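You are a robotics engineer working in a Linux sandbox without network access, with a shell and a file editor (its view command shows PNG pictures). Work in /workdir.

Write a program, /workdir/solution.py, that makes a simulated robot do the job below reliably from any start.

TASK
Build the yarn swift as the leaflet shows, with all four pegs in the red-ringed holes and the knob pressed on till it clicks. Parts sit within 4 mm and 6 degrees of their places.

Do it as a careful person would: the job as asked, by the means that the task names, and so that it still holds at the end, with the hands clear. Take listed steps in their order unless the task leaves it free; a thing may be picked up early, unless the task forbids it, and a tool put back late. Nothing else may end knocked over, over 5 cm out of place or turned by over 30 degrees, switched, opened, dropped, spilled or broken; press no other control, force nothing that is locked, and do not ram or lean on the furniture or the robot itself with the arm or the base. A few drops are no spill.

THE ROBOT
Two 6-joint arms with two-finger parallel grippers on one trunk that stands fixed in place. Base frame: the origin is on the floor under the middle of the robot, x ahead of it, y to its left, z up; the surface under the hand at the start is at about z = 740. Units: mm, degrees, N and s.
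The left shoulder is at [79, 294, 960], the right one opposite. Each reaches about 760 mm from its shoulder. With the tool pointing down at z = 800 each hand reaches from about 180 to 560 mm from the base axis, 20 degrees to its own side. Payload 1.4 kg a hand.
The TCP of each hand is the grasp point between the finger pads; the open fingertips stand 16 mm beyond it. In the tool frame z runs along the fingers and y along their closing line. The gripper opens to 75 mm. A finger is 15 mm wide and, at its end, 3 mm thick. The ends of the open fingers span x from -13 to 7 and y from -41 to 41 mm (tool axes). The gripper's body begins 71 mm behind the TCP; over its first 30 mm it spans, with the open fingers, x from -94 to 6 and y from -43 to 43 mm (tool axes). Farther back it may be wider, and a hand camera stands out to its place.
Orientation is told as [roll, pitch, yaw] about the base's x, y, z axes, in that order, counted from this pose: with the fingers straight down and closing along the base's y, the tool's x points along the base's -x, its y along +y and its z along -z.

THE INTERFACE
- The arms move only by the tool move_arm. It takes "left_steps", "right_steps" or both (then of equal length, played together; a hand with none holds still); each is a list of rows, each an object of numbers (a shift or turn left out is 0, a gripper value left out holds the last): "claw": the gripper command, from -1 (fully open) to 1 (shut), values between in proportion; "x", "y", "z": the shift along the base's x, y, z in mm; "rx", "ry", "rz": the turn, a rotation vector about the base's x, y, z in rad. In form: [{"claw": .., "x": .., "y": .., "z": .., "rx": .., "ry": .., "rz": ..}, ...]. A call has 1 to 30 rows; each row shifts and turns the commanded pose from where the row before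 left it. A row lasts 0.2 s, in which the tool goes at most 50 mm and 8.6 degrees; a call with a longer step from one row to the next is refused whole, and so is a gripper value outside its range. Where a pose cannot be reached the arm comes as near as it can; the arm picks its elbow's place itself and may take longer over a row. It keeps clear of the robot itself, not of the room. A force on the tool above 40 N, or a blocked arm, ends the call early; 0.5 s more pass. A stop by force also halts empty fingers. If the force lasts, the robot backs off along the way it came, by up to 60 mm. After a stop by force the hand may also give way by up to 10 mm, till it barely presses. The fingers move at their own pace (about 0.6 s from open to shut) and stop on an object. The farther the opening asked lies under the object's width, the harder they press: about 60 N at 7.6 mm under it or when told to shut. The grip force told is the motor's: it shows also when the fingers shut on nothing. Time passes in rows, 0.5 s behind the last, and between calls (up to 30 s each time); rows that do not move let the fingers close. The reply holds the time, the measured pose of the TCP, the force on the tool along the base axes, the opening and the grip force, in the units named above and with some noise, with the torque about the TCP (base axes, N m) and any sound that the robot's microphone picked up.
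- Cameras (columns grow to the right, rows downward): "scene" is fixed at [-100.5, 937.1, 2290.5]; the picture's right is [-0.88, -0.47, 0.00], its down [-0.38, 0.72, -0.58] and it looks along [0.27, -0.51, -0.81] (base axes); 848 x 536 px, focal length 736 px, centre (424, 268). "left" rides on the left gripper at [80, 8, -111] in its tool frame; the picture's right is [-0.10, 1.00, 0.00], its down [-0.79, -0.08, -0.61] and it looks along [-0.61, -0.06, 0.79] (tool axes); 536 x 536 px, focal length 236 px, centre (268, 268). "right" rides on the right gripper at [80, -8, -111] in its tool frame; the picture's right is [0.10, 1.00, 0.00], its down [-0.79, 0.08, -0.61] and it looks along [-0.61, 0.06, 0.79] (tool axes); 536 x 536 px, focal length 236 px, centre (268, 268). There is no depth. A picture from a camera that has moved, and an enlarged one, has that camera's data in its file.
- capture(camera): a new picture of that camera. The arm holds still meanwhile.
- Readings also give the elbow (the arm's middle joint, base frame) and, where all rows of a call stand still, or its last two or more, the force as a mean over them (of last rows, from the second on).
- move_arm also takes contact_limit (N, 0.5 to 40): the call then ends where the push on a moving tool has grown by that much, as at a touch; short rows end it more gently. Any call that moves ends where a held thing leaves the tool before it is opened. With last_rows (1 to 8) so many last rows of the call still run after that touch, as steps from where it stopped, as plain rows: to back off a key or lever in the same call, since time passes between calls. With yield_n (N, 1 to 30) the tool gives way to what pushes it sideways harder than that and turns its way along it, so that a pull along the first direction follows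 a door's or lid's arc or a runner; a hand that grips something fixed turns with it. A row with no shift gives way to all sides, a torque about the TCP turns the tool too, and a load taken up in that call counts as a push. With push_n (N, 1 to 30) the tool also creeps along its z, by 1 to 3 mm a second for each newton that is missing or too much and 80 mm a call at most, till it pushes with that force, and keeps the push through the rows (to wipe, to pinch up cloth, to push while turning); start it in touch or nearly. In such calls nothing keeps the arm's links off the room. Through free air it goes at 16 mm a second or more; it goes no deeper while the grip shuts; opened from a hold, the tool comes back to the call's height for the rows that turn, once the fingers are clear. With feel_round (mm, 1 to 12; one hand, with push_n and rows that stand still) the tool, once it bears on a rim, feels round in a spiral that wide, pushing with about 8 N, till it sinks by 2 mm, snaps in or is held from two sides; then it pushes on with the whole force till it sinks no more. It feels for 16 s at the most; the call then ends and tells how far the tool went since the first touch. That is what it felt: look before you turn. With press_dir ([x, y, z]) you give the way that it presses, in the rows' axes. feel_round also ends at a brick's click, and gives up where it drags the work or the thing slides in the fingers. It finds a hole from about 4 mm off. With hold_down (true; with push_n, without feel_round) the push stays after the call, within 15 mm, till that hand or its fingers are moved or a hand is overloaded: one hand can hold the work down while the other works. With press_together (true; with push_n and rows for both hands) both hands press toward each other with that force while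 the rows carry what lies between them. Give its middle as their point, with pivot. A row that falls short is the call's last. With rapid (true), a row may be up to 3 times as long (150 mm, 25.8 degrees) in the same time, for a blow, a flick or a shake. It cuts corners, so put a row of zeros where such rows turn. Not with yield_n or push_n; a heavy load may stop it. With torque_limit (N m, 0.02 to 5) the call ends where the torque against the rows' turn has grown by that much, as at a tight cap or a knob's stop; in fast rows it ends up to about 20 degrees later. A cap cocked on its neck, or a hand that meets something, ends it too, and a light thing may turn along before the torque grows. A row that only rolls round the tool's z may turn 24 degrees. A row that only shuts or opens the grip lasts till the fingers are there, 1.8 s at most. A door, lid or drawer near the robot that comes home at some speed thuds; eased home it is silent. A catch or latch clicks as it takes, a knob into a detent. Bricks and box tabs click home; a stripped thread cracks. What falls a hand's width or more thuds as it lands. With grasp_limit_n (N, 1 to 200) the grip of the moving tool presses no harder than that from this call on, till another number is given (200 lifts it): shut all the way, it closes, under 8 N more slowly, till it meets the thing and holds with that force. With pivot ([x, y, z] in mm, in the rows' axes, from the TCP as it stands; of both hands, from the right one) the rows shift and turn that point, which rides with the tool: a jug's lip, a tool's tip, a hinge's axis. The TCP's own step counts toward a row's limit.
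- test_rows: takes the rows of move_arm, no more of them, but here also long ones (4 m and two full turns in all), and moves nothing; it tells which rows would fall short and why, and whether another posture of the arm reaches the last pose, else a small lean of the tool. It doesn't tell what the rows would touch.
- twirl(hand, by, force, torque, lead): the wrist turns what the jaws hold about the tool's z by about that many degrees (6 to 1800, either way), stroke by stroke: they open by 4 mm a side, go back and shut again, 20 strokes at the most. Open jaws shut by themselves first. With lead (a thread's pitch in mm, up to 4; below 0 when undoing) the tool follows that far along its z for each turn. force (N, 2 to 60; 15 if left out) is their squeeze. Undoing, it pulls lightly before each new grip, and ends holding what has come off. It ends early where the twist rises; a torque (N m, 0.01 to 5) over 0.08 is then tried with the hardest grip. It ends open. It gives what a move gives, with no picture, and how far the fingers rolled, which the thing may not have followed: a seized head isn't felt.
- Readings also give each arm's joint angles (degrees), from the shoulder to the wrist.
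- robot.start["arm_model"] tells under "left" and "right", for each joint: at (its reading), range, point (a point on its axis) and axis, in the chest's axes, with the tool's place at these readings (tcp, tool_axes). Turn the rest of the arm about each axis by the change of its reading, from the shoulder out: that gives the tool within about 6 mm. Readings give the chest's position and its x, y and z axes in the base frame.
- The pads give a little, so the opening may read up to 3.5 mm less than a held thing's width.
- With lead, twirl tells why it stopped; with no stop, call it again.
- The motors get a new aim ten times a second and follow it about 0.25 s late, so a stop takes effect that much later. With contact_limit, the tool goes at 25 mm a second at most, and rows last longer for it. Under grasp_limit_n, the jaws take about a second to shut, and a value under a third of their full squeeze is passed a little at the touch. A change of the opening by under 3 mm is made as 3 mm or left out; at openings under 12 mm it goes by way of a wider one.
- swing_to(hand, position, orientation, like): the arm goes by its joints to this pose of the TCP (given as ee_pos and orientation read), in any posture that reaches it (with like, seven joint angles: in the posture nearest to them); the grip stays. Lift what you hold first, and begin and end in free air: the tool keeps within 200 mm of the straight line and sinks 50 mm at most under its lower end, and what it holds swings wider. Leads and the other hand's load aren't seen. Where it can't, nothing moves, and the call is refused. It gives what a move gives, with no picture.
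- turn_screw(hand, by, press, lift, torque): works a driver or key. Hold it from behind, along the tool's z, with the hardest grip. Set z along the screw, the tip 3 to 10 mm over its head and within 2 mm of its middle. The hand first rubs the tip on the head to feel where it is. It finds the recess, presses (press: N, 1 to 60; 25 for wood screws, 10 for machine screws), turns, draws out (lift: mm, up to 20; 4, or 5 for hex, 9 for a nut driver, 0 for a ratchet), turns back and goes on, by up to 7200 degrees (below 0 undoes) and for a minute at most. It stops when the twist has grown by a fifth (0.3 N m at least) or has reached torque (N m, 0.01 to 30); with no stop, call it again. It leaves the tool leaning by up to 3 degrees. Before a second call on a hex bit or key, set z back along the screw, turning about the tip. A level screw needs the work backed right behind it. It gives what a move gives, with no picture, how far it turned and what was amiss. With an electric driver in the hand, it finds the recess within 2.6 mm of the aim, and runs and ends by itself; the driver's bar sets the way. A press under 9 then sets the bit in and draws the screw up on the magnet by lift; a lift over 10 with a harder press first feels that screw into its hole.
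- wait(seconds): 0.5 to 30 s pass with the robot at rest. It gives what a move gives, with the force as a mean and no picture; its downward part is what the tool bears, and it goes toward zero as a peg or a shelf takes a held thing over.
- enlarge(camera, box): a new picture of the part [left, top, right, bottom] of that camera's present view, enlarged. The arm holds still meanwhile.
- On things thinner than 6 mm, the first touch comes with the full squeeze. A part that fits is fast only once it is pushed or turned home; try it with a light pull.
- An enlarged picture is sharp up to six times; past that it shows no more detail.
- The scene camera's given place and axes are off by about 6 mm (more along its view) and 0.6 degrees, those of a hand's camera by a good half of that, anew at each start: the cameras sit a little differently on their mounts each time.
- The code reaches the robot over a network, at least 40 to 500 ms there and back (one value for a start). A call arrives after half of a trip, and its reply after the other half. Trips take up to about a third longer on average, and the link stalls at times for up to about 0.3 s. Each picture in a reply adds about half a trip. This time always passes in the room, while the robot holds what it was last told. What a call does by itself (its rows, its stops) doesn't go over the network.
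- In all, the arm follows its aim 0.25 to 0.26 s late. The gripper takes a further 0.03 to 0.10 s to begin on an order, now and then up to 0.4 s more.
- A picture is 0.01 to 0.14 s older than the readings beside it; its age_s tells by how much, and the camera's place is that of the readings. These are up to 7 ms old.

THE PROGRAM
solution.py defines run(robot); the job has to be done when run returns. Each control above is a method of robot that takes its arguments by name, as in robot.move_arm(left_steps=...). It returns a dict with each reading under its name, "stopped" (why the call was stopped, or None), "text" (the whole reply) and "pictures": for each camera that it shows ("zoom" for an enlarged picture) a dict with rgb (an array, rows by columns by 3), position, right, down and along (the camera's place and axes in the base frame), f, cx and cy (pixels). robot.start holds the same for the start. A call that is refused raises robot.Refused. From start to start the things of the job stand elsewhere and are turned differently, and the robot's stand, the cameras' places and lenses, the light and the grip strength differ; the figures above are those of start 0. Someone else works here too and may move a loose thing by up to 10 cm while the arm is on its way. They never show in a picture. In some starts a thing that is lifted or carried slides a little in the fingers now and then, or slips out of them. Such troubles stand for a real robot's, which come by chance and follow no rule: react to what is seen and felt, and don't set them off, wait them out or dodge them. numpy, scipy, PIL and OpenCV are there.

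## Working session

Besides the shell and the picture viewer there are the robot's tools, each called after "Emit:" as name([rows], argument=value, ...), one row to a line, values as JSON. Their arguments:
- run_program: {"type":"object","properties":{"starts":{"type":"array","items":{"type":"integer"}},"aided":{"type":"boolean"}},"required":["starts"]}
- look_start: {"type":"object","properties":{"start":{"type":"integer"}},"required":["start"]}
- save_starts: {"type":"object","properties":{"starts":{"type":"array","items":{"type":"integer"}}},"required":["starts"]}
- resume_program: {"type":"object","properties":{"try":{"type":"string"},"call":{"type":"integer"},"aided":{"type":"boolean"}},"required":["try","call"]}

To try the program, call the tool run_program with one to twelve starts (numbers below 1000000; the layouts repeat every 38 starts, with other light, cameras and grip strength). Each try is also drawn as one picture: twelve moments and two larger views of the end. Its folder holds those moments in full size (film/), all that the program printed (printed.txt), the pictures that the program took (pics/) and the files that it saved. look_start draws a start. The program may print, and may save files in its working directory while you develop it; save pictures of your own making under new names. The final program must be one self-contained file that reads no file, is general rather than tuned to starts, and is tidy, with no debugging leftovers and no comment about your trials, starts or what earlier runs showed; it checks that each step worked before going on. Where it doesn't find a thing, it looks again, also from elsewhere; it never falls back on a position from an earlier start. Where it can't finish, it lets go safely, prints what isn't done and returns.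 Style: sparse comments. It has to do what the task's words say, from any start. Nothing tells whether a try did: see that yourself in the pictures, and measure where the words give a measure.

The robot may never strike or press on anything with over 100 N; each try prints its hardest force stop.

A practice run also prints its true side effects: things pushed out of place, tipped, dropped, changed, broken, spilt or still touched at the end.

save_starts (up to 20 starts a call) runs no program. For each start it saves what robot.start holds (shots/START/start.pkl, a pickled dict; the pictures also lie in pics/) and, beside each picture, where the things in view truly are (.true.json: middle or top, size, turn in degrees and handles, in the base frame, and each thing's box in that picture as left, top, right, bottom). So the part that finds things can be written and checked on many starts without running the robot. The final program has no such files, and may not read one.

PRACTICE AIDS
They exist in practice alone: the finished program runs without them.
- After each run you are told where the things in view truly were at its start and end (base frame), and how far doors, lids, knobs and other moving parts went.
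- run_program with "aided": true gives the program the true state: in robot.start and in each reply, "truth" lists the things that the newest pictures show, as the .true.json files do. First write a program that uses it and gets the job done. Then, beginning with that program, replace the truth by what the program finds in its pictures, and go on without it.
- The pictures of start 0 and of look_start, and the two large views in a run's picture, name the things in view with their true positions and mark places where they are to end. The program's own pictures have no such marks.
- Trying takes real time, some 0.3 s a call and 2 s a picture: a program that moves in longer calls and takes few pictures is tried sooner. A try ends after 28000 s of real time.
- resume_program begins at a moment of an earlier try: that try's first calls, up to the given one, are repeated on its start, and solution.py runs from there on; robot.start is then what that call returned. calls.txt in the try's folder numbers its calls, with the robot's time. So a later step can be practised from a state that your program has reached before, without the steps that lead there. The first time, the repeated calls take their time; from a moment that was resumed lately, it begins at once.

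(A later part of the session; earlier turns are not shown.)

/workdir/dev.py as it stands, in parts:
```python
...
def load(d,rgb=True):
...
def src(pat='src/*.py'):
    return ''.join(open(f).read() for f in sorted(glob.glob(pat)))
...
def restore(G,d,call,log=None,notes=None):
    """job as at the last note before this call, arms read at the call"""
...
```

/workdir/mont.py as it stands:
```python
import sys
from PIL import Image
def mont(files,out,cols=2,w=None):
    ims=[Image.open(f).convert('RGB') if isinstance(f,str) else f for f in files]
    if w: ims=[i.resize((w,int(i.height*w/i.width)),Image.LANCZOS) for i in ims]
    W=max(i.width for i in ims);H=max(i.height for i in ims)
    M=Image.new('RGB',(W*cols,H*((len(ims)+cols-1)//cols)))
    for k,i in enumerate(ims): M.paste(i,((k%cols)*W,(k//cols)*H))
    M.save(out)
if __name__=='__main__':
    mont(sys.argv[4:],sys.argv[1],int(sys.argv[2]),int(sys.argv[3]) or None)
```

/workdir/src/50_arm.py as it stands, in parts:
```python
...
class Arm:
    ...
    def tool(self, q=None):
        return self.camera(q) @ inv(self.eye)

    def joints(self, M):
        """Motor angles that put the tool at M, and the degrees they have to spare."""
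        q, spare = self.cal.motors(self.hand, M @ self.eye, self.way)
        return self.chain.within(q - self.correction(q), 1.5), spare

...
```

```bash
cd /workdir && cat src/10_geom.py src/20_kin.py
```

```text
"""Builds the yarn swift. Lengths are mm in the frame of the board's printed grid, z = 0 on its top."""
import cv2
import numpy as np
from scipy.spatial import ConvexHull
from scipy.spatial.transform import Rotation

HANDS = ('left', 'right')
DOWN = np.diag([-1., 1., -1.])
UP = np.array([0., 0., 1.])
DEG = np.pi / 180
norm = np.linalg.norm
inv = np.linalg.inv


class Failed(Exception):
    pass


def rot(v):
    v = np.asarray(v, float)
    a = norm(v, axis=-1)[..., None, None] + 1e-12
    K = np.zeros(v.shape + (3,))
    K[..., [2, 0, 1], [1, 2, 0]] = v
    K = (K - np.swapaxes(K, -1, -2)) / a
    return np.eye(3) + np.sin(a) * K + (1 - np.cos(a)) * (K @ K)


def rotvec(R):
    return Rotation.from_matrix(R).as_rotvec()


def rz(deg):
    return rot(np.multiply.outer(deg, UP) * DEG)


def pose(R=np.eye(3), p=(0, 0, 0)):
    R, p = np.asarray(R, float), np.asarray(p, float)
    M = np.zeros(np.broadcast_shapes(R.shape[:-2], p.shape[:-1]) + (4, 4))
    M[..., :3, :3], M[..., :3, 3], M[..., 3, 3] = R, p, 1
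    return M


def flat(x, y, z=0., yaw=0.):
    return pose(rz(yaw), (x, y, z))


def apply(M, X):
    X = np.asarray(X, float)
    if M.ndim == 2:
        return X @ M[:3, :3].T + M[:3, 3]
    return X @ np.swapaxes(M[..., :3, :3], -1, -2) + M[..., None, :3, 3]


def shifted(M, d):
    return pose(M[..., :3, :3], M[..., :3, 3] + d)


def nudged(M, x, about=None):
    about = M[:3, 3] if about is None else about
    R = rot(x[3:6])
    return pose(R @ M[:3, :3], R @ (M[:3, 3] - about) + about + x[:3])


def gap(A, B):
    """Shift and turn that take pose B to pose A."""
    return np.concatenate([A[..., :3, 3] - B[..., :3, 3],
                           rotvec(A[..., :3, :3] @ np.swapaxes(B[..., :3, :3], -1, -2))], -1)


def dot(a, b):
    return (a * b).sum(-1)


def unit(v):
    return v / (norm(v, axis=-1, keepdims=True) + 1e-12)


def orthonormal(R):
    u, _, v = np.linalg.svd(R)
    return u @ v


def wrap(a, period=360.):
    return (a + period / 2) % period - period / 2


def yaw_of(M):
    return np.arctan2(M[..., 1, 0], M[..., 0, 0]) / DEG


def tilt_of(M):
    return np.arccos(np.clip(M[2, 2], -1, 1)) / DEG


JOINTS = [0, 1, 3, 4, 5, 6]
LEAST_BEND = 16 * DEG


class Chain:
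    """An arm's nominal kinematics in the base frame."""

    def __init__(self, start, hand):
        m = start['arm_model'][hand]
        chest = np.array(start['chest position'])
        self.zero = np.array(m['at'])[JOINTS] * DEG
        self.low, self.high = np.array(m['range'])[JOINTS].T * DEG
        self.point = np.array(m['point'])[JOINTS] + chest
        self.axis = unit(np.array(m['axis'])[JOINTS])
        self.tool = pose(orthonormal(np.array(m['tool_axes']).T), np.array(m['tcp']) + chest)
        M, axes, P = self.frames(np.array([0, 0, 0, 0, np.pi / 2, 0]))
        wrist = P[4] + axes[4] * ((P[5] - P[4]) @ axes[4])
        self.wrist = apply(inv(M), wrist)
        self.links = np.diff([P[0] * [1, 1, 0], P[1], P[2], P[3], wrist], axis=0) @ [1, 0, 1j]
        self.mirror = -np.sign(self.axis[0, 2])
        self.straight = np.angle(self.links[2] / self.links[1])
        self.least = np.maximum(self.low, np.where(np.arange(6) == 2, self.straight + LEAST_BEND, -9))

    def within(self, q, margin):
        return np.clip(q, self.least + margin * DEG, self.high - margin * DEG)

    def frames(self, q):
        R = rot(self.axis * (q - self.zero)[..., None])
        steps = pose(R, self.point - np.einsum('...ij,...j->...i', R, self.point))
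        M = steps[..., 0, :, :]
        links = [M]
        for j in range(1, 6):
            M = M @ steps[..., j, :, :]
            links.append(M)
        links = np.stack(links, -3)
        axes = np.einsum('...ij,...j->...i', links[..., :3, :3], self.axis)
        points = np.einsum('...ij,...j->...i', links[..., :3, :3], self.point) + links[..., :3, 3]
        return M @ self.tool, axes, points

    def fk(self, q):
        return self.frames(q)[0]

    def jacobian(self, q):
        M, axes, points = self.frames(q)
        return M, np.swapaxes(np.concatenate([np.cross(axes, M[..., None, :3, 3] - points), axes], -1), -1, -2)

    def ik(self, M):
        """The angles that reach pose M or come near it, and the degrees they have to spare (below 0: out of reach)."""
        x, z = M[..., :3, 0], M[..., :3, 2]
        W = M[..., :3, :3] @ self.wrist + M[..., :3, 3] - self.point[0] * [1, 1, 0]
        out = unit(W * [1, 1, 0])
        left = np.cross(UP, out)
        roll_axis = unit(np.cross(z, left))
        pitch = np.pi - np.arctan2(roll_axis[..., 2], dot(roll_axis, out))
        shoulder, upper, fore, hand = self.links
        span = dot(W, out) + 1j * W[..., 2] - shoulder - hand * np.exp(-1j * pitch)
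        c = (abs(span) ** 2 - abs(upper) ** 2 - abs(fore) ** 2) / (2 * abs(upper * fore))
        elbow = self.straight + np.arccos(np.clip(c, -1, np.cos(LEAST_BEND)))
        lift = np.angle((upper + fore * np.exp(-1j * elbow)) / span)
        q = np.stack([-self.mirror * np.arctan2(out[..., 1], out[..., 0]), lift, elbow, pitch - lift - elbow,
                      np.arccos(np.clip(-self.mirror * dot(z, left), -1, 1)),
                      self.mirror * np.arctan2(dot(x, np.cross(z, roll_axis)), -dot(x, roll_axis))], -1)
        spare = np.minimum(np.minimum(q - self.low, self.high - q).min(-1) / DEG, (np.cos(LEAST_BEND) - c) * 100)
        return q, spare

    def gravity(self, q):
        M, axes, P = self.frames(q)
        hand = M[..., :3, 3] + M[..., :3, :3] @ np.array([-40., 0, -105])
        masses = ((2, (P[..., 1, :] + P[..., 2, :]) / 2, 1.2), (3, (P[..., 2, :] + P[..., 3, :]) / 2, 1.),
                  (4, (P[..., 3, :] + P[..., 4, :]) / 2, .45), (5, P[..., 5, :], .4), (6, hand, .8))
        torque = np.zeros(q.shape)
        for n, x, kg in masses:
            torque[..., :n] -= (axes * np.cross(x[..., None, :] - P, UP)).sum(-1)[..., :n] * kg * 9.81e-3
        return torque


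def nominal_mount(hand):
    s = 1 if hand == 'left' else -1
    axes = [[-.0978 * s, .9952, 0], [-.7869, -.0774 * s, -.6123], [-.6093, -.0599 * s, .7906]]
    return pose(orthonormal(np.array(axes).T), (80, 8 * s, -111))


class Calibration:
    """Learns from the hand cameras where the board lies and how the links differ from the motors' readings."""
    # per arm: joint offsets, camera turn and shift, flex under weight, play by direction, play by weight
    MEAN = np.r_[np.zeros(12), 0, .05, .03, .3, 0, 0, -.12, -.04, 0, -.04, -.08, -.04, 0, 0, 0, .13, .2, 0]
    SPREAD = np.r_[1.2, 1, 1, 3, 2, 3, [.4] * 3, 3, 3, 5, .01, .05, .08, .3, .5, .01, [.05] * 6, .01, .05, .05, .1, .15, .05]

    def __init__(self, chains, board):
        self.chains, self.guess = chains, board
        self.mean = np.r_[np.zeros(6), self.MEAN, self.MEAN]
        self.spread = np.r_[25, 25, 4, .3, .5, 2, self.SPREAD, self.SPREAD]
        self.x = self.mean.copy()
        self.views = {h: [] for h in HANDS}

    def own(self, hand):
        first = 6 + 30 * HANDS.index(hand)
        return np.arange(first, first + 30)

    def board(self, x=None):
        x = self.x if x is None else x
        return self.guess @ pose(rot(x[..., 3:6] * DEG), x[..., :3])

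    def bend(self, hand, torque, way, x=None):
        a = (self.x if x is None else x)[..., self.own(hand)]
        return (a[..., :6] + a[..., 12:18] * torque + a[..., 18:24] * way + a[..., 24:] * np.tanh(torque / .1)) * DEG

    def mount(self, hand, x=None):
        a = (self.x if x is None else x)[..., self.own(hand)]
        return nominal_mount(hand) @ pose(rot(a[..., 6:9] * DEG), a[..., 9:12])

    def camera(self, hand, q, way, torque=None, x=None):
        chain = self.chains[hand]
        torque = chain.gravity(q) if torque is None else torque
        return inv(self.board(x)) @ chain.fk(q + self.bend(hand, torque, way, x)) @ self.mount(hand, x)

    def motors(self, hand, camera, way):
        chain = self.chains[hand]
        link, spare = chain.ik(self.board() @ camera @ inv(self.mount(hand)))
        q = link - self.bend(hand, chain.gravity(link), way)
        return q, np.minimum(spare, np.minimum(q - chain.low, chain.high - q).min(-1) / DEG)

    def recentre(self, hand, middle):
        """Takes this point of the grid, as the hand has seen it so far, for the origin."""
        self.views[hand] = [(q, way, torque, shifted(C, -middle), L) for q, way, torque, C, L in self.views[hand]]
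        if not all(self.views.values()):
            self.guess, self.x[:6] = self.board() @ flat(*middle), 0
        self.solve(8)

    def learn(self, hand, q, way, C, info):
        noise = inv(info) + np.diag(np.r_[.4, .4, .3, [.08 * DEG] * 3] ** 2)
        views = self.views[hand]
        views[:] = [v for v in views if np.abs(v[0] - q).max() > 2 * DEG][-45:]
        views.append((q, way.copy(), self.chains[hand].gravity(q), C, np.linalg.cholesky(inv(noise)).T))
        self.solve(3 if len(views) < 6 else 1)

    def solve(self, rounds):
        for _ in range(rounds):
            H = np.diag(self.spread ** -2.)
            g = (self.mean - self.x) / self.spread ** 2
            for h in HANDS:
                if not self.views[h]:
                    continue
                qs, ways, torques, Cs, Ls = map(np.array, zip(*self.views[h]))
                free = np.r_[np.arange(6), self.own(h)]
                xs = np.vstack([self.x, self.x + 1e-3 * np.eye(len(self.x))[free]])[:, None]
                E = self.camera(h, qs, ways, torques, xs)
                r = np.einsum('nij,knj->kni', Ls, gap(E.reshape(-1, 4, 4), np.tile(Cs, (len(E), 1, 1))).reshape(len(E), -1, 6))
                w = 1 / np.sqrt(1 + (r[0] ** 2).sum(1, keepdims=True) / 40) if len(qs) > 5 else 1
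                J = ((r[1:] - r[0]) * w).reshape(len(free), -1) / 1e-3
                H[np.ix_(free, free)] += J @ J.T
                g[free] -= J @ (r[0] * w).ravel()
            self.x = self.x + np.linalg.solve(H, g)
```

```bash
cd /workdir && python - <<'E'
from dev import *
G={};exec(src(),G)
log,notes=load('runs/017_start17')
for i in (82,83,84):
    n,a,r=log[i]
    rows=np.array([[x.get(k,0) for k in ('x','y','z','rx','ry','rz')] for x in a['right_steps']])
    print(i,r['time'],(rows.cumsum(0)*[1,1,1,57.3,57.3,57.3])[[0,1,2,3,4,5,6,-1]])
j=restore(G,'017_start17',82,log,notes)
arm=j.rig.arms['right'];print(arm.chain.straight/G['DEG'],arm.chain.low/G['DEG'],arm.chain.high/G['DEG'])
T=arm.tool()
for h in (0,30,60,90,120,150): 
    q,s=arm.joints(G['shifted'](T,G['UP']*h));print(h,q/G['DEG'],s)
E
ls runs/017_start17/film; sed -n 80,90p runs/017_start17/calls.txt | cut -c1-150
```

```text
82 192.6 [[ 8.33 -5.53 32.96 -1.   -3.34 -0.71]
 [ 7.31 -4.56 37.54 -0.71 -3.19 -0.65]
 [ 6.77 -4.05 43.6  -0.57 -3.17 -0.62]
 [ 6.37 -3.95 49.7  -0.56 -3.18 -0.63]
 [ 6.06 -3.97 54.43 -0.58 -3.17 -0.65]
 [ 5.8  -3.96 57.8  -0.59 -3.17 -0.66]
 [ 5.8  -3.96 57.8  -0.59 -3.17 -0.66]
 [ 5.8  -3.96 57.8  -0.59 -3.17 -0.66]]
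83 195.3 [[ -4.04  -0.9    6.66  -0.1    0.61  -0.24]
 [ -5.27  -0.36  19.42   0.04   0.65  -0.27]
 [ -6.69  -0.52  36.08  -0.06   0.68  -0.38]
 [ -8.57  -0.78  55.43  -0.21   0.73  -0.52]
 [-11.62  -0.71  54.02   0.31   3.41  -0.66]
 [-12.73  -0.98  70.64   0.2    3.46  -0.76]
 [-13.59  -1.13  83.4    0.13   3.49  -0.82]
 [-14.44  -1.1   93.39   0.09   3.52  -0.85]]
84 197.8 [[ 24.37  -5.75   4.47  -1.44  -5.98   0.16]
 [ 48.74 -11.51   8.95  -2.89 -11.96   0.32]
 [ 73.12 -17.26  13.42  -4.33 -17.93   0.48]
 [ 60.37 -12.2    5.84  -3.22 -14.24   0.57]
 [ 45.85  -6.67   2.56  -2.14 -10.65   0.65]
 [ 29.78  -1.61   0.19  -0.99  -6.77   0.62]
 [ 11.77   2.56  -1.    -0.07  -2.42   1.79]
 [-26.3  379.06 -91.39  -5.75  -1.05  95.47]]
13.75213224552247 [-148.  -88.    2.  -88.    2. -118.] [173. 118. 175.  88. 178. 118.]
0 [-14.11  47.92  65.41  57.83  91.8    1.93] 22.558354203800288
30 [-14.11  46.59  60.84  63.7   91.8    1.93] 16.680788177476124
60 [-14.12  46.12  54.84  70.17  91.8    1.92] 10.21398331229402
90 [-14.12  46.8   46.81  77.52  91.8    1.92] 2.8610004454077376
120 [-14.12  49.55  34.93  86.5   91.8    1.92] -6.3038129060709975
150 [-14.12  50.5   31.25  86.5   91.8    1.92] -13.229894766725062
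00_0s.png
01_20s.png
02_32s.png
03_83s.png
04_102s.png
05_113s.png
06_141s.png
07_159s.png
08_190s.png
09_225s.png
10_253s.png
11_295s.png
80 189.5 s move_arm
81 190.0 s enlarge
82 192.6 s move_arm
83 195.3 s move_arm
84 197.8 s move_arm
85 199.4 s move_arm
86 200.7 s swing_to
87 202.3 s move_arm
88 205.0 s move_arm
89 206.8 s move_arm
90 208.3 s move_arm
```

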